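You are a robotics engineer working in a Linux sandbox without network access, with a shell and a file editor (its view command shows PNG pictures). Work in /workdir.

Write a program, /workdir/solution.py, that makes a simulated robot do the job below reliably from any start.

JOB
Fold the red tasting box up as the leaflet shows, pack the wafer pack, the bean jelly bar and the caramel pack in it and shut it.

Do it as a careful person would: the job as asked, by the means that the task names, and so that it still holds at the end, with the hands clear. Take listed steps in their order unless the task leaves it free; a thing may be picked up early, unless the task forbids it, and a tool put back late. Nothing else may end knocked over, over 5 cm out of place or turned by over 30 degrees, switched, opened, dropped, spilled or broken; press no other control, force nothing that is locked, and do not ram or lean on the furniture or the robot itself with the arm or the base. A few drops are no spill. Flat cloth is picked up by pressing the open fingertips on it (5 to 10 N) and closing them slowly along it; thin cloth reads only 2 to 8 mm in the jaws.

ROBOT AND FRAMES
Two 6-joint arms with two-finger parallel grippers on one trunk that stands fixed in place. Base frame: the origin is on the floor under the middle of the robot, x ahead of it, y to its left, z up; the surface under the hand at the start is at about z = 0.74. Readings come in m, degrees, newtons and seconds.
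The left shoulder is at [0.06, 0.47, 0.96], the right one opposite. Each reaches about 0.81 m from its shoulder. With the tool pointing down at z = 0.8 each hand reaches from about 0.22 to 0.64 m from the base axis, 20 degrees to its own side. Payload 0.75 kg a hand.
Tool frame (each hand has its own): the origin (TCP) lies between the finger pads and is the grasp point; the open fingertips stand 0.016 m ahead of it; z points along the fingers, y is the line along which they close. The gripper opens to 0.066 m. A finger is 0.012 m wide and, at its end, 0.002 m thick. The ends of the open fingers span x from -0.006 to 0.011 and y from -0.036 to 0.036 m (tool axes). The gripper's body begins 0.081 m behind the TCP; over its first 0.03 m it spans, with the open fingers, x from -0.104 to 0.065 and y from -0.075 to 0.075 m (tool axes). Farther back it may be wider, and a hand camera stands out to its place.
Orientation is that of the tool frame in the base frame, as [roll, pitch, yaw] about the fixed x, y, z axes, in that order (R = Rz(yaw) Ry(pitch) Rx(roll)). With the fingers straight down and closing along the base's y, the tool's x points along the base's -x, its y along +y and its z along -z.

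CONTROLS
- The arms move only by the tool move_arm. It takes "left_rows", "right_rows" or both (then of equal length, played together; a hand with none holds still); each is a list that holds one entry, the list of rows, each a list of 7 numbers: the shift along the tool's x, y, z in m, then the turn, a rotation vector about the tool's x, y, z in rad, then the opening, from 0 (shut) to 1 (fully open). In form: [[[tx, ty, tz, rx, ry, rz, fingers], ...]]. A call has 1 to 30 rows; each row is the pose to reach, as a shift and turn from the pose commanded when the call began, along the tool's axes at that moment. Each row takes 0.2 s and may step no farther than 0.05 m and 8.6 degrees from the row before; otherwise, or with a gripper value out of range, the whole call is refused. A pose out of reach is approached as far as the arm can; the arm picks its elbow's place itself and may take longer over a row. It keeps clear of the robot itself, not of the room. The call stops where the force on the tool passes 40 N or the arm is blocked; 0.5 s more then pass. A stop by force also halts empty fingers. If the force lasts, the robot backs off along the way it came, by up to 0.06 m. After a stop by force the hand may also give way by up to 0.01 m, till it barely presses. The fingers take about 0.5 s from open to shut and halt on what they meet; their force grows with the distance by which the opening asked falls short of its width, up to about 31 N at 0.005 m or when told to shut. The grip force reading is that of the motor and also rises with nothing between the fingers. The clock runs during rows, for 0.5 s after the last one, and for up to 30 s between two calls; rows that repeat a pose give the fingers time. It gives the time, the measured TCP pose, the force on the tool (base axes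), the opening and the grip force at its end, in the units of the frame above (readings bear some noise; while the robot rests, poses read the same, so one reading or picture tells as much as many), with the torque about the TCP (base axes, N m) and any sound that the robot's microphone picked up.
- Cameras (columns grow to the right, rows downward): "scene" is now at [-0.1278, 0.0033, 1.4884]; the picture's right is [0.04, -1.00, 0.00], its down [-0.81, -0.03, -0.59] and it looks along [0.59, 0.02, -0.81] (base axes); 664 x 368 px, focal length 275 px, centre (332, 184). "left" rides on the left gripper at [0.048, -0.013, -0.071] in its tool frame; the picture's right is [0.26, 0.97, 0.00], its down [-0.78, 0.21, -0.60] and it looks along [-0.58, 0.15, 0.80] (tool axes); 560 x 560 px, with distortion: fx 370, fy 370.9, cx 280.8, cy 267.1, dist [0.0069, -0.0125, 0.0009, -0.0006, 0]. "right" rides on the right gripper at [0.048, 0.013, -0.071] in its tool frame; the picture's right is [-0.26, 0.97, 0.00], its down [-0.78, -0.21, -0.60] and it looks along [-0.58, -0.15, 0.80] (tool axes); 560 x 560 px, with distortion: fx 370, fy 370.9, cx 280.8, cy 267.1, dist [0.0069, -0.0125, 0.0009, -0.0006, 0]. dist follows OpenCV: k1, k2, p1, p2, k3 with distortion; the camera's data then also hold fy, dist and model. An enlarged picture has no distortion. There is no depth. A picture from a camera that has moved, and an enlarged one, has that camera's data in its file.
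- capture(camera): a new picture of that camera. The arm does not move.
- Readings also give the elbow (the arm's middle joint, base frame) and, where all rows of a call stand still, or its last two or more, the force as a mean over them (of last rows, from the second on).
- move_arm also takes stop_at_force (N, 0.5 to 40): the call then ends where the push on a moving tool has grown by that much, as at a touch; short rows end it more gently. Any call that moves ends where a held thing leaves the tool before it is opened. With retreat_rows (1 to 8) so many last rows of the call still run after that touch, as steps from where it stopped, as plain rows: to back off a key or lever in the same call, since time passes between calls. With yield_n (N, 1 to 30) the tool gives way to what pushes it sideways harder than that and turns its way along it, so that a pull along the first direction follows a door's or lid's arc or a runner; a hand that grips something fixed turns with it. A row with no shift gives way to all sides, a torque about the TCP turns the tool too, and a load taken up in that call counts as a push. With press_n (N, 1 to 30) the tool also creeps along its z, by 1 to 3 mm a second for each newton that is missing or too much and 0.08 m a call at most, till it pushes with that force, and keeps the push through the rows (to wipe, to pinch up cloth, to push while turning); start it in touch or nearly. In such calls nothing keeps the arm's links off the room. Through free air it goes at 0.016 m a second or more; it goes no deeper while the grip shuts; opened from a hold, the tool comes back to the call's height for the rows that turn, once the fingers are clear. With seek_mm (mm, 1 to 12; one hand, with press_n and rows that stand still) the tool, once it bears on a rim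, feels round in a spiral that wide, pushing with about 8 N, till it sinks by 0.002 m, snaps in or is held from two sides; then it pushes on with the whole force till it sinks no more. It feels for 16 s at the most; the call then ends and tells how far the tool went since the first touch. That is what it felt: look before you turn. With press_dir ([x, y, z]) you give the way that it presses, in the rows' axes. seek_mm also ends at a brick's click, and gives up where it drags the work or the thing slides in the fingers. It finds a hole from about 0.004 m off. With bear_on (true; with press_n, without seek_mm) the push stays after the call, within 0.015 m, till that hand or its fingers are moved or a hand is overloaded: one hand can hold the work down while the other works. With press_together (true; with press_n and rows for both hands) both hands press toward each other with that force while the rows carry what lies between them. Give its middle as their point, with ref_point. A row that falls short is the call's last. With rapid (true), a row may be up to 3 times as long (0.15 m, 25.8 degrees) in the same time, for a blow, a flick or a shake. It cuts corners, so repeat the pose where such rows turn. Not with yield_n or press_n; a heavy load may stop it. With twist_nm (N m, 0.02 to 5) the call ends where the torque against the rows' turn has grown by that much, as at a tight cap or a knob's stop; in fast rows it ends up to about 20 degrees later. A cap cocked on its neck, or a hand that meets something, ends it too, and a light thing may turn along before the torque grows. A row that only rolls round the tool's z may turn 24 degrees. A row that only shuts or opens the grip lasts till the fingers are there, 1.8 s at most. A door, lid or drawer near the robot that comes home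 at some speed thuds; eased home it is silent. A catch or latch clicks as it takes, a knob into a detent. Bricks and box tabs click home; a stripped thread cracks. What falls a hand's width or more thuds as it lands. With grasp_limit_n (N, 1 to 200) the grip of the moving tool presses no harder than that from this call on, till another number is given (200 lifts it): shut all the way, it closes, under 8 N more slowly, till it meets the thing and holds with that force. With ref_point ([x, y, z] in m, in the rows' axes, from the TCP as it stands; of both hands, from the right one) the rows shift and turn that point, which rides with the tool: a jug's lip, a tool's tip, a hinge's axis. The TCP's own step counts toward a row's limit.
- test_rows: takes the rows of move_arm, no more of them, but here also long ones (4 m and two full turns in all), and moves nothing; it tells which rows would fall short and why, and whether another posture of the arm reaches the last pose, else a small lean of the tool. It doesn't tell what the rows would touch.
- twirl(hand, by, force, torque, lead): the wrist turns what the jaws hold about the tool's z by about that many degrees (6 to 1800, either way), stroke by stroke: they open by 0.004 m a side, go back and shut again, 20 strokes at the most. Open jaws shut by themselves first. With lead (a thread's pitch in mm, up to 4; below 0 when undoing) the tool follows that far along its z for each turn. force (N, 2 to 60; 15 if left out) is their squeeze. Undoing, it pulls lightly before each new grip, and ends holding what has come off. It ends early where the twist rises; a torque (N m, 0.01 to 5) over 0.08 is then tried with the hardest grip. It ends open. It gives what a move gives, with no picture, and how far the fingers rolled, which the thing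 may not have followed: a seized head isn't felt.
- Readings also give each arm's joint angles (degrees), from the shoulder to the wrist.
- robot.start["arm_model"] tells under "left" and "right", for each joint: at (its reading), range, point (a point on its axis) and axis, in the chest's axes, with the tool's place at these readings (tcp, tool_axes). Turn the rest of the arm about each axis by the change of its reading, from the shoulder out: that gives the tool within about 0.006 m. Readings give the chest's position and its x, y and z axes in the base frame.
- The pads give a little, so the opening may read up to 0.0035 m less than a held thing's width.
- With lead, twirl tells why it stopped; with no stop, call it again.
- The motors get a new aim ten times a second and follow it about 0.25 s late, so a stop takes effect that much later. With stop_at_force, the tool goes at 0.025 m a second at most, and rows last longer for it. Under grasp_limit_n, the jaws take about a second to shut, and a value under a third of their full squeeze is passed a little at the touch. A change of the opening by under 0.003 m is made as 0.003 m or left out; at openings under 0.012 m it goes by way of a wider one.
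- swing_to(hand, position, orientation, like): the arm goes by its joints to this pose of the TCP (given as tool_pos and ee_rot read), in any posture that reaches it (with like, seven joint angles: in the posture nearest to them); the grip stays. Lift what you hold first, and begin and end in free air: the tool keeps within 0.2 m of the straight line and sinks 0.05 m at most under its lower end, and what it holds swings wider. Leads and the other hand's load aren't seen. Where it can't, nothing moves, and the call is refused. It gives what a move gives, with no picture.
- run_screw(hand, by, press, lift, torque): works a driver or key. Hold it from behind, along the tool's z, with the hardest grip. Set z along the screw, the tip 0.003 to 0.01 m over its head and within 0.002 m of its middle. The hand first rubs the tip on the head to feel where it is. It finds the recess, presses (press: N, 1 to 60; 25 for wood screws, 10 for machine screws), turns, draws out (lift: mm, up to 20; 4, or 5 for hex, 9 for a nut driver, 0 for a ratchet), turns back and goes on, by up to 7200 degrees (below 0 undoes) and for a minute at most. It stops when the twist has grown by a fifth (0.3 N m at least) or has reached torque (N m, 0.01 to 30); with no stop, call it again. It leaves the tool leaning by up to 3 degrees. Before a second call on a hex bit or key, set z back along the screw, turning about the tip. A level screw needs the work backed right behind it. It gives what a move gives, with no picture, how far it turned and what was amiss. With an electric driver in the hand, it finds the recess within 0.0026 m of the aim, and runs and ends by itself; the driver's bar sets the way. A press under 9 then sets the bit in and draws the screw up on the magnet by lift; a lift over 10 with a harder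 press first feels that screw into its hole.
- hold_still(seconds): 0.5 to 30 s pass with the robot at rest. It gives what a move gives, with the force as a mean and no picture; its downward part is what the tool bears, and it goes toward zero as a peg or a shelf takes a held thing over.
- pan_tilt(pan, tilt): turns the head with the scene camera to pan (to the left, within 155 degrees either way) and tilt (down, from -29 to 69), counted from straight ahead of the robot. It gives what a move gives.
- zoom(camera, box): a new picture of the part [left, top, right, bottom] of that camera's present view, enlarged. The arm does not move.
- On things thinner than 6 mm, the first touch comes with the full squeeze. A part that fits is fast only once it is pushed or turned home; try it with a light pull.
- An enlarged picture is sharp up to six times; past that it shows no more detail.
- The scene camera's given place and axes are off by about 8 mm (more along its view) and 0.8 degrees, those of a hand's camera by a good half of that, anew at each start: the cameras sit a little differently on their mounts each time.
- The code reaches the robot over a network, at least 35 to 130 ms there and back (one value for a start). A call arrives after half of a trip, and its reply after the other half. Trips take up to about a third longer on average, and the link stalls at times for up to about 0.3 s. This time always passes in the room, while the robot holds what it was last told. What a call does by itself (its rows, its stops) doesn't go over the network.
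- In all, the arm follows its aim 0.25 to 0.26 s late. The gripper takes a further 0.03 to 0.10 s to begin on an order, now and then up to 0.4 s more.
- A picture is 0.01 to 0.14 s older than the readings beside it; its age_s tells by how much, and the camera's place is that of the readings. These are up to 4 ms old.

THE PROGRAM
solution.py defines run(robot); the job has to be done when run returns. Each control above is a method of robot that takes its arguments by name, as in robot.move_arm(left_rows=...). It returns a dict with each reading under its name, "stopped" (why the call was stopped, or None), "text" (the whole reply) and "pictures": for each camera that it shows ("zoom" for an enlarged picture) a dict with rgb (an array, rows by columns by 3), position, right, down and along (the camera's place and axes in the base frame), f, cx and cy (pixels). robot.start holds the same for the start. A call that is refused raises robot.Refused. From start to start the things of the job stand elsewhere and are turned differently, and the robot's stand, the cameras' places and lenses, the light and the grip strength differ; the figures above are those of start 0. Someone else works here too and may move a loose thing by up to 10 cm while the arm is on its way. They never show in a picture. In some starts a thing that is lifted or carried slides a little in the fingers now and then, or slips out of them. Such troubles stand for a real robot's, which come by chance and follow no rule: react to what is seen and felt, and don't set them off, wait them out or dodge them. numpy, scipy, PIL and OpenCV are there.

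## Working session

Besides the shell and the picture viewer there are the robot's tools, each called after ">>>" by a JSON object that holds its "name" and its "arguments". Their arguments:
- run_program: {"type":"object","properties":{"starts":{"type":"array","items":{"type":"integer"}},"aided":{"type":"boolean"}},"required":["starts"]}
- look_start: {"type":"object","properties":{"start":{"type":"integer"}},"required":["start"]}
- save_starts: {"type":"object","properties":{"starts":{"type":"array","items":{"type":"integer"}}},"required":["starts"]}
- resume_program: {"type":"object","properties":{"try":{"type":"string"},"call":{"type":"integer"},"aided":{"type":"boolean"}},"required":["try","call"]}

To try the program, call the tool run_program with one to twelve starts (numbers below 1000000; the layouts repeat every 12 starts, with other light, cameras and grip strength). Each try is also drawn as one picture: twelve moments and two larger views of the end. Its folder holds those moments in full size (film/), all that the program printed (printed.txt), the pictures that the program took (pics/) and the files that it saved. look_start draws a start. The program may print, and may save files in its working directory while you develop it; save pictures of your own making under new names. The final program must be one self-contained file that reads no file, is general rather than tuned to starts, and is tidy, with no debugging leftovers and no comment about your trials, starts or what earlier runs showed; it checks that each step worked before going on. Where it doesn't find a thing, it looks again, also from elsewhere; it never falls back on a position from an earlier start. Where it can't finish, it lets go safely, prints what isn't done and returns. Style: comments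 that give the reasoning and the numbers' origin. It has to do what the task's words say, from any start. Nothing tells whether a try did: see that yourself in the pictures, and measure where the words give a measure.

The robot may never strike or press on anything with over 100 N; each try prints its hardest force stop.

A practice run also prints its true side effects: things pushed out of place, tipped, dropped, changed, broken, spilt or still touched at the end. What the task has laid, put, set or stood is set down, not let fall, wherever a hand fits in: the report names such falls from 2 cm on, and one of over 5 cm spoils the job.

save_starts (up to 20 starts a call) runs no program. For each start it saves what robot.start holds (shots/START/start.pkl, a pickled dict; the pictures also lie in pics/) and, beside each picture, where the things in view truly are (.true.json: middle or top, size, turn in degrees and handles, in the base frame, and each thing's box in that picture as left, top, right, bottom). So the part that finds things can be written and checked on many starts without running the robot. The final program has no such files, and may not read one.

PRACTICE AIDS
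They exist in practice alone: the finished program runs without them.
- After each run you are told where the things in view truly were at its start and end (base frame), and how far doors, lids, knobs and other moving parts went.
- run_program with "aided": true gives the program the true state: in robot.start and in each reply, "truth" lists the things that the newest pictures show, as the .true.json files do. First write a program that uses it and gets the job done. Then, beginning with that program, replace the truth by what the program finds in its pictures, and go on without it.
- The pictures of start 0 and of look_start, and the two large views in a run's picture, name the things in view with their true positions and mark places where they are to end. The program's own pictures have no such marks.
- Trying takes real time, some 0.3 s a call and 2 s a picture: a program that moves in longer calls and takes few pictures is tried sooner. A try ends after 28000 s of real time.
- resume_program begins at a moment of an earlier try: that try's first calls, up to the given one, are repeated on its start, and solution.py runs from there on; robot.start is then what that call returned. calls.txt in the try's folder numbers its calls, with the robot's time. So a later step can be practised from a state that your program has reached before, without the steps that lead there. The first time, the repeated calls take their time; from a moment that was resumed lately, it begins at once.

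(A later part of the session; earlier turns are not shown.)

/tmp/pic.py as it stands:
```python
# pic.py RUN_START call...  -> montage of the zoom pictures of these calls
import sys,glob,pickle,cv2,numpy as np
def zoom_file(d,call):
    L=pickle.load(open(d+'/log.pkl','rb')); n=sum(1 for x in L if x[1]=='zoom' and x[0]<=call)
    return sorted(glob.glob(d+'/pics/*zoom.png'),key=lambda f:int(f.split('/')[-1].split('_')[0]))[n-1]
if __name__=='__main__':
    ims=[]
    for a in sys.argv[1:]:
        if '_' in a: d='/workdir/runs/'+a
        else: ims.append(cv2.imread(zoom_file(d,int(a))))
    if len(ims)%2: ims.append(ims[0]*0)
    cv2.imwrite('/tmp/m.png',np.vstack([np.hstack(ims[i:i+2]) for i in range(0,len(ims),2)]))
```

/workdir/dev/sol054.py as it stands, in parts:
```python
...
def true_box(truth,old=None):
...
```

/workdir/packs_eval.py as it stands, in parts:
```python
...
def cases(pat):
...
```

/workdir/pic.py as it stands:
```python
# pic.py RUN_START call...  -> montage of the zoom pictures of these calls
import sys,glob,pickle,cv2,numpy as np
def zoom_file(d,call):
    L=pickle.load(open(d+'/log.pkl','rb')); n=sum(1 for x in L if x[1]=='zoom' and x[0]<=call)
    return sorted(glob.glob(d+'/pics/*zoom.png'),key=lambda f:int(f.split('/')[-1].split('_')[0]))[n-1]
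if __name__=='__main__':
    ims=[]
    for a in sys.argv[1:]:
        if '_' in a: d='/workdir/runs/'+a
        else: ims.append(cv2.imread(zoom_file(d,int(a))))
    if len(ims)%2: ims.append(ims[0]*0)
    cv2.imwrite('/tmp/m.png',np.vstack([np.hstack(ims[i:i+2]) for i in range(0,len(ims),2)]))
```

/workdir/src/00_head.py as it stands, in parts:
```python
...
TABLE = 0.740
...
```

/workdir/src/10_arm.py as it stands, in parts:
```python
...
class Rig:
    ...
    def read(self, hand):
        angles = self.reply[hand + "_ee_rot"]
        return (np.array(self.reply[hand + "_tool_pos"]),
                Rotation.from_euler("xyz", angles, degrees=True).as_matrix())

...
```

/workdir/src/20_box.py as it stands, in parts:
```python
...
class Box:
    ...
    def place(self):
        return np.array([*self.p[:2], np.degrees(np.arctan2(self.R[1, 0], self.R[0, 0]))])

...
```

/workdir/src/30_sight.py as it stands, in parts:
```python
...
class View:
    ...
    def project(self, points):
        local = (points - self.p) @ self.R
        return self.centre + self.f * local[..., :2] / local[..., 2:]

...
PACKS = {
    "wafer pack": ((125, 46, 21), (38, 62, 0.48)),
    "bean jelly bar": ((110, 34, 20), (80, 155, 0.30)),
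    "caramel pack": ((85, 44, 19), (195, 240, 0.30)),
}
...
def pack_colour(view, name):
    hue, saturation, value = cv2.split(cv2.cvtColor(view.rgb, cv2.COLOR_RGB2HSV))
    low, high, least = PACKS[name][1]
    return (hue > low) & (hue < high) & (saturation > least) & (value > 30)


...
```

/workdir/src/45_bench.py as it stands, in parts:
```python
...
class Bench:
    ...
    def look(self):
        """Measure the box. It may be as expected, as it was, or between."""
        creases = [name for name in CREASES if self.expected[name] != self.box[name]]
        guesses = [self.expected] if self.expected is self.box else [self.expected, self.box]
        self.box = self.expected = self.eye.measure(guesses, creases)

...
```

```bash
cd /workdir && ls runs/061_start206/film | head -20; python3 pic.py 061_start206 187 199 061_start207 245 247; grep -n "^24[5-9]\|^25[0-2]" runs/061_start207/log.txt | cut -c1-80; python3 - <<'E'
import pickle
L=pickle.load(open('/workdir/runs/061_start206/log.pkl','rb'))
for n,c,g,r in L:
    if n in(185,186,188,201,202): print(n,r['left_contact_force'],r['left_joint angles'],r['left_elbow'],r['left_tool_pos'],g['left']['R'][:,2].round(2))
E
```

```text
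00_0s.png
01_12s.png
02_35s.png
03_53s.png
04_70s.png
05_92s.png
06_121s.png
07_152s.png
08_182s.png
09_216s.png
10_271s.png
11_304s.png
275:245 send<park R e0,2,14 w37.3 g0.0 F18 | 391,18,3.9 
276:246 swing<park R e0,0,1 w37.3 g0.0 F7 | 390,18,3.7 
277:247 window<zoom | 390,18,3.7 
281:248 window<zoom | 390,18,3.7 
282:249 window<zoom | 390,18,3.7 
283:250 window<zoom | 390,18,3.7 
284:251 window<zoom | 390,18,3.7 
285:252 window<zoom | 390,18,3.7 
185 [-12.7, -11.5, 4.0] [-15.4, 16.7, 0.0, 106.0, 1.3, 56.9, 14.9] [0.1981, 0.508, 1.2299] [0.4437, 0.572, 0.8686] [ 0.  0. -1.]
186 [-1.7, -10.3, 8.0] [-14.5, 30.5, 0.0, 102.0, 1.5, 46.8, 14.5] [0.257, 0.5209, 1.188] [0.4749, 0.5736, 0.786] [ 0.  0. -1.]
188 [-17.6, -16.2, 31.6] [-14.6, 32.2, 0.0, 101.8, 1.2, 45.8, 14.4] [0.2629, 0.5229, 1.182] [0.4736, 0.5746, 0.7738] [ 0.  0. -1.]
201 [-15.7, -16.2, 28.9] [-14.6, 32.4, 0.0, 101.5, 0.7, 45.7, 14.4] [0.264, 0.5228, 1.1809] [0.4753, 0.5761, 0.774] [ 0.  0. -1.]
202 [9.0, -10.9, -14.4] [-14.6, 31.6, 0.0, 101.2, 1.4, 49.4, 14.0] [0.2609, 0.523, 1.1841] [0.4681, 0.5727, 0.7814] [ 0.  0. -1.]
```

View /tmp/m.png

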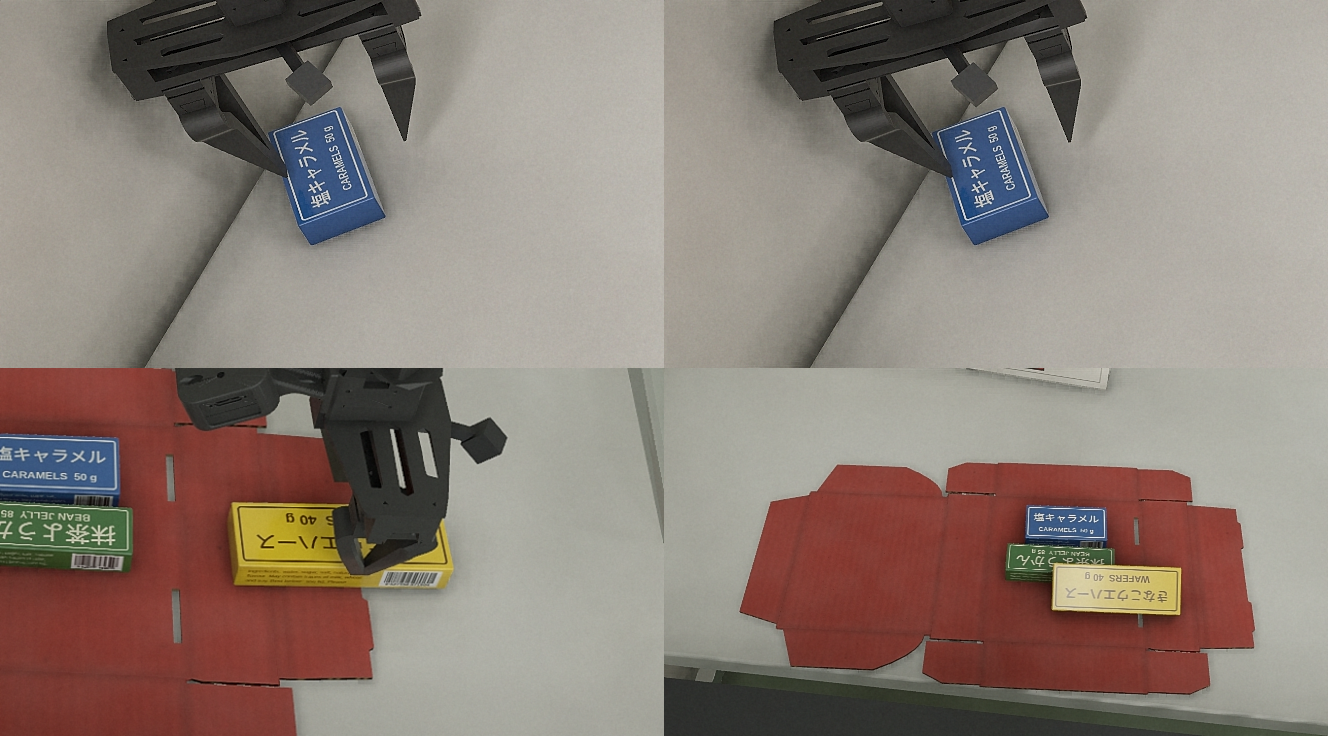

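```bash
cd /workdir
python3 - <<'E'
exec(open('/workdir/packs_eval.py').read().split('if __name__')[0])
rows=[]; H={n:[] for n in PACKS}
for run,name,c,mark,t in cases('060_*'):
    v=look(run,c+1,mark)[0]; hsv=cv2.cvtColor(v.rgb,cv2.COLOR_RGB2HSV); m=ndimage.binary_erosion(pack_colour(v,name),iterations=1)
    if m.sum()>100: H[name].append(np.r_[np.percentile(hsv[m][:,0],[2,98]),np.percentile(hsv[m][:,1],[5,50])])
    if name[0]=='w':
        v=look(run,c,mark)[0]; ys,xs=np.meshgrid(np.arange(0.75,0.35,-0.001),np.arange(0.6,0.3,-0.001)); px=v.project(np.dstack([xs,ys,xs*0+TABLE])).astype(np.float32)
        im=cv2.remap(v.rgb,px[...,0],px[...,1],cv2.INTER_LINEAR).astype(np.uint8)[::3]; im[:,::50]=(255,0,0); rows.append(im)
for n in H: print(n,np.min(H[n],0).round(2),np.max(H[n],0).round(2))
cv2.imwrite('/tmp/m.png',np.vstack([np.hstack(rows[i:i+2]) for i in range(0,10,2)])[...,::-1])
for d in sorted(glob.glob('runs/059_*')+glob.glob('runs/060_*')):
    T={};tb=None
    for n,c,g,r in pickle.load(open(d+'/log.pkl','rb')):
        if r.get('truth'):
            tb=true_box(r['truth'],tb)
            if tb['lid']>30: break
            for t in r['truth']:
                if t['name'] in PACKS: T[t['name']]=(tb.R.T@(t['centre']-tb.p)*1000)[:2].round().astype(int).tolist()+[round((t['yaw']-tb.place[2])%180-90)]
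    if tb['lid']>30: print(d[-3:],[T[n] for n in PACKS])
E
```

```text
wafer pack [39.53 46.79  0.53  0.68] [43.45 50.07  0.6   0.72]
bean jelly bar [ 92.   101.63   0.32   0.35] [110.91 118.18   0.38   0.41]
caramel pack [213.46 217.     0.38   0.52] [217.06 221.18   0.53   0.58]
rt0 [[-57, 10, -4], [-5, 0, 1], [43, 3, 1]]
rt1 [[-49, 0, -1], [-3, 7, 1], [48, 8, 0]]
rt3 [[-57, 5, -2], [-9, 6, -1], [43, 2, 0]]
rt5 [[-54, 7, -2], [-3, 11, -1], [45, 3, 1]]
102 [[-52, 6, -2], [-6, 8, 0], [46, 2, 0]]
104 [[-55, 5, -1], [-5, 5, 0], [43, 1, 1]]
105 [[-54, 6, -3], [-9, 8, 1], [43, 6, 0]]
106 [[-55, 3, -1], [-7, 7, 1], [42, 5, 1]]
107 [[-51, 4, -1], [-3, 8, 1], [48, 3, 0]]
108 [[-51, 8, -2], [-4, 3, 0], [44, 1, 0]]
109 [[-55, -1, -1], [-7, 9, 2], [43, 6, 0]]
110 [[-61, 4, -2], [-10, 9, 0], [40, 4, 0]]
112 [[-55, 7, -1], [-6, 6, -1], [42, 9, 0]]
```

View /tmp/m.png

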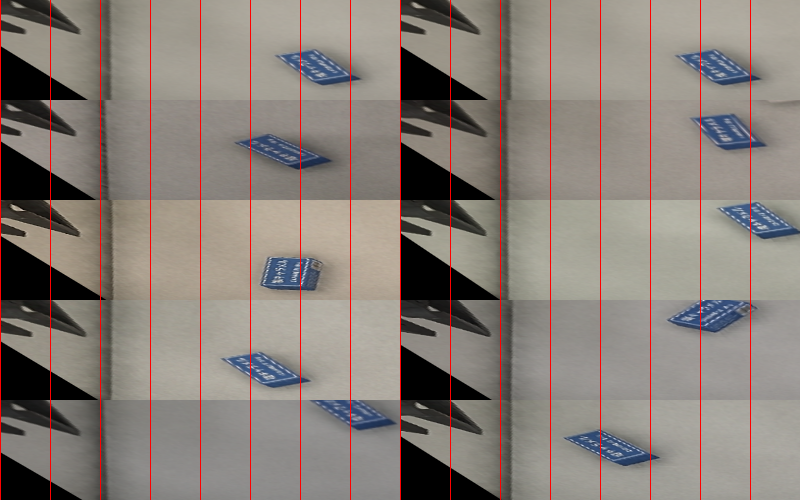

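```bash
cd /workdir && ls && wc -l src/* && cat mk2
```

```text
__pycache__
cal1.py
cal2.pkl
cal2.py
cal3.py
cal4.py
dev
dry.py
dry2.py
dump.py
dv.py
ed.py
geo.py
hv.py
jall.py
jfit.py
joints.py
lag.py
lag2.py
lag3.py
lag4.py
mk
mk2
mkcal.py
mont.py
ov.py
packs_eval.py
pic.py
pics
pl.py
rect.npy
rect.py
rp.py
runs
shots
solution.py
src
src.bak055
src.bak059
src.bak060
start0
sv.py
tab.py
top.py
   74 src/00_head.py
  311 src/10_arm.py
   95 src/20_box.py
  452 src/30_sight.py
  119 src/40_calib.py
  185 src/45_bench.py
  375 src/50_fold.py
   92 src/60_pack.py
   84 src/70_run.py
 1787 total
#!/usr/bin/env python3
"""mk2 final | mk2 [stages=a-b] [resume=RUN:CALL] [extra.py ...]"""
import sys,glob,pickle,py_compile
a=sys.argv[1:]; src=''.join(open(f).read() for f in sorted(glob.glob('/workdir/src/*.py')))
if a!=['final']:
    src+=''.join(open('/workdir/dev/'+f).read() for f in ['truth.py','spy.py'])
    for x in a:
        if x.startswith('stages='): src+=f"ONLY={tuple(map(int,x[7:].split('-')))}\n"
        elif x.startswith('resume='):
            run,n=x[7:].split(':'); M=pickle.load(open(glob.glob(f'/workdir/runs/{run}*')[0]+'/marks.pkl','rb'))
            src+=f"RESUME={dict(M[int(n)],n=int(n))}\n"
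        else: src+=open('/workdir/dev/'+x).read()
open('/workdir/solution.py','w').write(src); py_compile.compile('/workdir/solution.py',doraise=True); print(src.count('\n'),'lines')
```

```bash
cd /workdir && cat src/60_pack* src/70_run* src/45_bench*
```

```text
# ---------------------------------------------------------------- packing

# The packs lie side by side with their lengths along v. Each is lowered where the fingers
# have room and then slid over; the jelly bar so pushes the wafer pack on toward the wall.
# name: u where it is lowered and u where it is let go, in mm
SLOTS = {"wafer pack": (-35, -43), "bean jelly bar": (20, -9), "caramel pack": (43, 43)}
GRIP_DEPTH = 0.009      # the wedge-shaped fingers take up less room the less deep they reach
GRIP_FORCE = 4.5         # soft food keeps a dent from 7 N on


def pack_grip(pack, camera, lean, gap):
    """The hand across the pack's middle. It leans along the pack, toward its camera's side."""
    z = toward(-Z, -camera, lean)
    return Pose.with_tip(pack.foot + (pack.size[2] - GRIP_DEPTH) * Z, tool(z, np.cross(z, camera)), gap)


def reach_for(rig, pack):
    """The nearer hand, the end of the pack that faces its shoulder, and the least lean that reaches."""
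    hand = "left" if pack.foot[1] > 0.1 else "right"
    camera = pack.along * np.sign(pack.along @ (SHOULDER[hand] - pack.foot))
    for lean in range(0, 46, 5):
        pose = pack_grip(pack, camera, lean, FULL_GAP)
        if np.linalg.norm(pose.p - WRIST_TO_TCP * pose.R[:, 2] - SHOULDER[hand]) < 0.588:
            break
    return hand, camera, lean


def is_packed(bench, name):
    """Whether the pack's wrapper shows inside the walls, and clear of where the wings come down."""
    view, box = bench.eye.box_view, bench.box
    length, width, height = PACKS[name][0]
    mask = ndimage.binary_opening(pack_colour(view, name), iterations=1)
    points = view.on_plane(np.argwhere(mask)[:, ::-1], TABLE + (2 * HALF_CARD + height) * MM)
    u, v, _ = ((points - box.p) @ box.R / MM).T
    near = (np.abs(u) < 110) & (np.abs(v) < 100)
    pixel = np.linalg.norm(view.p - box.p) / view.f[0] / MM
    if np.count_nonzero(near) * pixel ** 2 < 0.15 * length * width:
        return False
    return np.percentile(np.abs(u[near]), 99) < 88 and np.percentile(np.abs(v[near]), 99) < 80


def is_holding(rig, hand, pack):
    return abs(rig.width(hand) - pack.size[1]) < 0.008


def set_down(rig, hand, pack, *path):
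    """Take a held pack along these poses till it bears, and let go with the jaws barely open."""
    rig.move_hand(hand, *path, path[-1].pushing(-1.5 * Z), step=0.01)
    free = path[-1].opened(pack.size[1] + 0.006)
    rig.move_hand(hand, free, free.moved(0.02 * Z), free.moved(0.08 * Z), step=0.015)


def put_in(bench, name):
    """Pick a pack up and set it down in its slot."""
    rig, eye, box = bench.rig, bench.eye, bench.box
    pack = eye.find_pack(name)
    seen = eye.zoom(pack.foot, 0.2)
    hand, camera, lean = reach_for(rig, pack)
    grip = pack_grip(pack, camera, lean, FULL_GAP)
    rig.swing(hand, rig.overhead(hand, grip, 0.87))
    rig.move_hand(hand, grip.moved(0.06 * Z), grip.moved(0.02 * Z))
    if eye.has_moved(seen, lambda view: pack_colour(view, name)):
        raise Hitch(f"the {name} has been moved")
    rig.settle(hand)
    bench.grip(hand, grip, GRIP_FORCE)
    if not is_holding(rig, hand, pack):
        raise Hitch(f"the {name} is not square in the fingers")
    V = box.R[:, 1]
    lowered, slid = (pack_grip(replace(pack, foot=box.at(u, 3, HALF_CARD)), V if hand == "left" else -V, lean, 0)
                     for u in SLOTS[name])
    # The pack stays low over the table; the left hand takes it round the far side of the raised lid.
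    points = [(150, 330, 115), (150, 60, 115)] if hand == "left" else [(0, -170, 85)]
    held = grip.opened(0)
    way = [held.moved(0.03 * Z), rig.overhead(hand, held, box.at(*points[0])[2]),
           *(replace(lowered, p=box.at(*point)) for point in points), lowered.moved(0.07 * Z)]
    try:
        rig.move_hand(hand, way[0], step=0.01)
        rig.move_hand(hand, *way[1:])
        if not is_holding(rig, hand, pack):
            raise Hitch(f"the {name} has slipped out")
        bench.check_unmoved()
        rig.settle(hand)
        set_down(rig, hand, pack, way[-1], lowered.moved(0.004 * Z), slid.moved(0.004 * Z), slid)
    except Hitch:
        if is_holding(rig, hand, pack) and rig.grip_force(hand) > 1:
            # It goes back to where it came from, by the way it came.
            nearest = np.argmin([np.linalg.norm(pose.p - rig.pose(hand).p) for pose in way])
            rig.move_hand(hand, *way[nearest::-1])
            set_down(rig, hand, pack, held)
        raise


# ---------------------------------------------------------------- the job

def bring(bench, place, slack):
    """Have the box near a place, from which all the steps' reaches are reckoned."""
    for _ in range(4):
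        if bench.box.distance_to(Box(*place)) < slack:
            return
        bench.attempt(shift, place)
    if bench.box.distance_to(Box(*place)) > 2 * slack:
        raise GiveUp("the box cannot be brought into reach")


def achieve(bench, aim, done, step, *arguments, place=WORK_PLACE, slack=0.016, tries=5):
    """Repeat a step until the scene camera shows that it has taken."""
    for _ in range(tries):
        if done(bench.box):
            return
        bring(bench, place, slack)
        bench.attempt(step, *arguments)
    if not done(bench.box):
        raise GiveUp(aim + " has not worked")


def fold_sides(bench):
    for side, place in (("near side", NEAR_SIDE_PLACE), ("far side", FAR_SIDE_PLACE)):
        achieve(bench, f"folding the {side}", lambda box: box[side] > 80, fold_side, side, place=place, tries=12)


def fold_ears(bench):
    for ear in ("near back ear", "far back ear", "near front ear", "far front ear"):
        achieve(bench, f"folding the {ear}", lambda box: box[ear] > 72, fold_ear, ear)


def fold_front(bench):
    achieve(bench, "raising the front wall", lambda box: box["front"] > 30, raise_front, tries=8)
    achieve(bench, "locking the front wall", lambda box: box["front"] > 80 and bench.rig.clicks >= 2, roll_front)


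def fold_lid(bench):
    achieve(bench, "folding the wings and the flap",
            lambda box: min(box[name] for name in (*WINGS, "flap")) >= 50, fold_lid_parts)
    for wing in WINGS:
        achieve(bench, f"setting the {wing} upright", lambda box: box[wing] > 85, overbend_wing, wing)
    achieve(bench, "raising the back wall", lambda box: box["back"] > 25, raise_back)


def pack_sweets(bench):
    # The second round finds all in place, unless one pack has pushed another out.
    for name in 2 * list(SLOTS):
        achieve(bench, f"packing the {name}", lambda box: is_packed(bench, name), put_in, name, slack=0.03)


def shut_lid(bench):
    achieve(bench, "shutting the lid", lambda box: box["back"] + box["lid"] > 174, shut, slack=0.03)


STAGES = {"sides": fold_sides, "ears": fold_ears, "front wall": fold_front, "lid and back wall": fold_lid,
          "packing": pack_sweets, "shutting": shut_lid}


def set_up(rig):
    for hand in HANDS:
        rig.park(hand)
    eye = Eye(rig)
    for _ in range(3):
        try:
            bench = Bench(rig, eye, calibrate(rig, eye))
            bench.look()
            return bench
        except Hitch as hitch:
            print(f"{hitch}; looking again")
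    raise GiveUp("the hands cannot be calibrated on the blank")


def run(robot):
    rig, to_do = Rig(robot), dict(STAGES)
    try:
        bench = set_up(rig)
        for name, stage in STAGES.items():
            stage(bench)
            del to_do[name]
        print("The box is folded, packed and shut.")
    except (GiveUp, Hitch) as reason:
        print(f"Stopped: {reason}. Not done: {', '.join(to_do)}.")
# ---------------------------------------------------------------- ways of touching the box

OTHER = {"left": "right", "right": "left"}
# The four long edges of a finger, in mm from the middle of its tip: x, away from the other finger, z.
FINGER = np.vstack([np.linspace((6 * x, tip, 0), (22 * x, root, -51), 52)
                    for x in (-1, 1) for tip, root in ((0, 5), (2.5, 27))])


def pressing(box, u, v, camera, lean=0, gap=0.05, height=HALF_CARD):
    """Both fingertips set down on the box. The hand leans away from its camera's side."""
    z = toward(-Z, camera, lean)
    tip = box.at(u, v, height + 6 * np.sin(np.radians(abs(lean))))
    return Pose.with_tip(tip, tool(z, np.cross(z, camera)), gap)


def against(pose, side, box, panel):
    """The pose, shifted square to a panel until one finger touches the panel's outer face."""
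    R, p = box.frames()[panel]
    _, v, height = ((pose.tip(side) + FINGER * [1, side, 1] @ pose.R.T * MM - p) @ R / MM).T
    extent = np.array(PANELS[panel][3])[:, 1]
    over = (v > extent.min()) & (v < extent.max())
    return pose.moved(-(height[over].max() + HALF_CARD) * MM * R[:, 2])


@dataclass
class Pinch:
    """A grip that rides with a panel: its point (mm), the fingers' direction and their closing line."""
    panel: str
    point: tuple
    into: np.ndarray
    across: np.ndarray

    def at(self, box, gap=0.0):
        R = box.frames()[self.panel][0]
        return Pose(box.at(*self.point, self.panel), tool(R @ self.into, R @ self.across), gap)


class Pad:
    """The pad of one open finger, set against a panel's free edge to push the panel up.

    The hand is tilted by 6 degrees, so that the idle finger is clear of the card.
    """

    def __init__(self, box, panel, point, direction, camera, lean=0):
        self.box, self.panel, self.point, self.direction = box, panel, point, direction
        self.outward = box.R @ direction
        self.side = np.sign(np.cross(Z, self.outward) @ camera)
        self.down = toward(-Z, -self.outward, 6)
        self.R = tool(toward(self.down, camera, lean), self.side * toward(self.outward, -Z, 6))

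    def edge(self, angles):
        """The edge's lower corner, the direction from the crease to it, and the panel's normal."""
        box = self.box.folded(angles)
        R = box.frames()[self.panel][0]
        return box.at(*self.point, -HALF_CARD, self.panel), R @ self.direction, R[:, 2]

    def slope(self, angles):
        along = self.edge(angles)[1]
        return (np.degrees(np.arctan2(along[2], along @ self.outward)) + 45) % 360 - 45

    def force(self, angles, lengthwise, square):
        _, along, normal = self.edge(angles)
        return square * normal - lengthwise * along

    def at(self, angles, out=0, up=0, wider=0):
        """The finger reaches 12 mm past the edge, or down to the table."""
        corner, along, _ = self.edge(angles)
        slope, table = self.slope(angles), TABLE + 0.005 * abs(self.R[2, 0])
        tip = corner + self.down * min(0.012, corner[2] - table) if slope < 84 else corner - 0.012 * along
        # The jaws narrow as the panel comes over, to stay clear of the other hand.
        gap = np.interp(slope, (50, 110), (0.045, 0.014)) + wider * MM
        return Pose.with_tip(tip + (out * self.outward + up * Z) * MM, self.R, gap, self.side)

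    def carried(self, start, angles, turn):
        """The finger stays on the edge as it met it at the start, and turns by that many degrees."""
        pose, turn = self.at(start), turned(np.cross(self.outward, Z), turn)
        return replace(pose, p=self.edge(angles)[0] + turn @ (pose.p - self.edge(start)[0]), R=turn @ pose.R)


class Bench:
    """The robot, what it knows of the box, and the moves that all steps share."""

    def __init__(self, rig, eye, box):
        self.rig, self.eye = rig, eye
        self.box = self.expected = box

    def clear_height(self):
        """The TCP's height for travel: over the walls, or over the lid once that is raised."""
        return 1.0 if max(self.box["back"], self.expected["back"]) > 15 else 0.89

    def expect(self, angles):
        self.expected = self.box.folded(angles)

    def look(self):
        """Measure the box. It may be as expected, as it was, or between."""
        creases = [name for name in CREASES if self.expected[name] != self.box[name]]
        guesses = [self.expected] if self.expected is self.box else [self.expected, self.box]
        self.box = self.expected = self.eye.measure(guesses, creases)

    def check_unmoved(self):
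        if self.eye.has_moved(self.eye.box_view, lambda view: view.redness() > 0.5):
            raise Hitch("the box has been moved")

    def withdraw(self):
        """Let go of everything and get the hands out, whatever they were doing."""
        rig = self.rig
        for way_out in range(6):
            for hand in [hand for hand in HANDS if not rig.is_parked(hand)]:
                pose = rig.goal(hand).pushing(0)
                free = pose.opened(np.clip(rig.width(hand) + 0.008, 0.02, FULL_GAP))
                # Along the fingers first; where the other arm is in the way, homeward or up.
                direction = (-pose.R[:, 2], unit(SHOULDER[hand] - pose.p), Z)[way_out % 3]
                try:
                    rig.move_hand(hand, pose, free, free.moved(0.04 * direction))
                    rig.park(hand, self.clear_height())
                except Hitch:
                    continue
        if not all(rig.is_parked(hand) for hand in HANDS):
            raise GiveUp("the hands cannot be withdrawn")

    def attempt(self, step, *arguments):
        try:
            step(self, *arguments)
            for hand in HANDS:
                self.rig.park(hand, self.clear_height())
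        except Hitch as hitch:
            print(f"{step.__name__}: {hitch}; looking again")
            self.withdraw()
        self.look()

    def enter(self, check=True, **poses):
        """Bring parked hands to poses just short of the box, and see that it is still there."""
        height = self.clear_height()
        for hand, pose in poses.items():
            self.rig.swing(hand, self.rig.overhead(hand, pose, height))
        paths = {hand: [pose.moved(max(0, height - 0.04 - pose.p[2]) * Z), pose] for hand, pose in poses.items()}
        self.rig.move(**paths, step=0.03, grasp_limit_n=200)
        if check:
            self.check_unmoved()
        for hand in poses:
            self.rig.settle(hand)

    def enter_holding(self, hand, pose, holder, force):
        """Bring one hand to a pose, and hold the box down with the other."""
        self.enter(**{OTHER[hand]: holder.moved(0.006 * Z), hand: pose})
        self.press(OTHER[hand], holder, force)

    def press(self, hand, pose, force):
        self.rig.move_hand(hand, *(pose.pushing(-share * force * Z) for share in (0, 0.5, 1)), step=0.008)

    def unpress(self, hand):
        pose = self.rig.goal(hand).pushing(0)
        self.rig.move_hand(hand, pose, pose.moved(0.02 * Z), pose.moved(0.07 * Z), step=0.03)

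    def braced(self, hand, path, **options):
        """Move one hand while the one that holds the box leans against its push.

        The table's friction takes over half of that push; the soft arm has to take the rest.
        """
        holder = self.rig.goal(OTHER[hand])
        counter = [holder.pushing(holder.force * Z - 0.42 * pose.force * (X + Y)) for pose in path]
        self.rig.move(**{hand: path, OTHER[hand]: counter}, **options)

    def grip(self, hand, pose, force=200):
        self.rig.move_hand(hand, pose)
        self.rig.move_hand(hand, pose.opened(0), grasp_limit_n=force)
        # Pinched card reads 1.8 mm, shut fingers 0.
        if self.rig.width(hand) < 0.0008:
            raise Hitch(f"the {hand} hand has missed its grip")

    def release(self, hand, gap=0.035, back=0.04):
        pose = self.rig.goal(hand).pushing(0)
        free = pose.opened(min(FULL_GAP, max(gap, self.rig.width(hand) + 0.015)))
        self.rig.move_hand(hand, pose, free, free.backed(back))

    def bend(self, hand, pinch, box, start, top, rest, seconds, by=12):
        """Bend a pinched panel, hold it while the crease sets, and ease it back to its rest.

        A panel that snaps back, or is pushed back, loses much of its set.
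        """
        self.rig.move_hand(hand, *(pinch.at(box.folded(a)) for a in steps(start, top, by)), turn=8)
        self.rig.wait(seconds)
        self.rig.move_hand(hand, *(pinch.at(box.folded(a)) for a in steps(top, rest, by)), turn=8)
```

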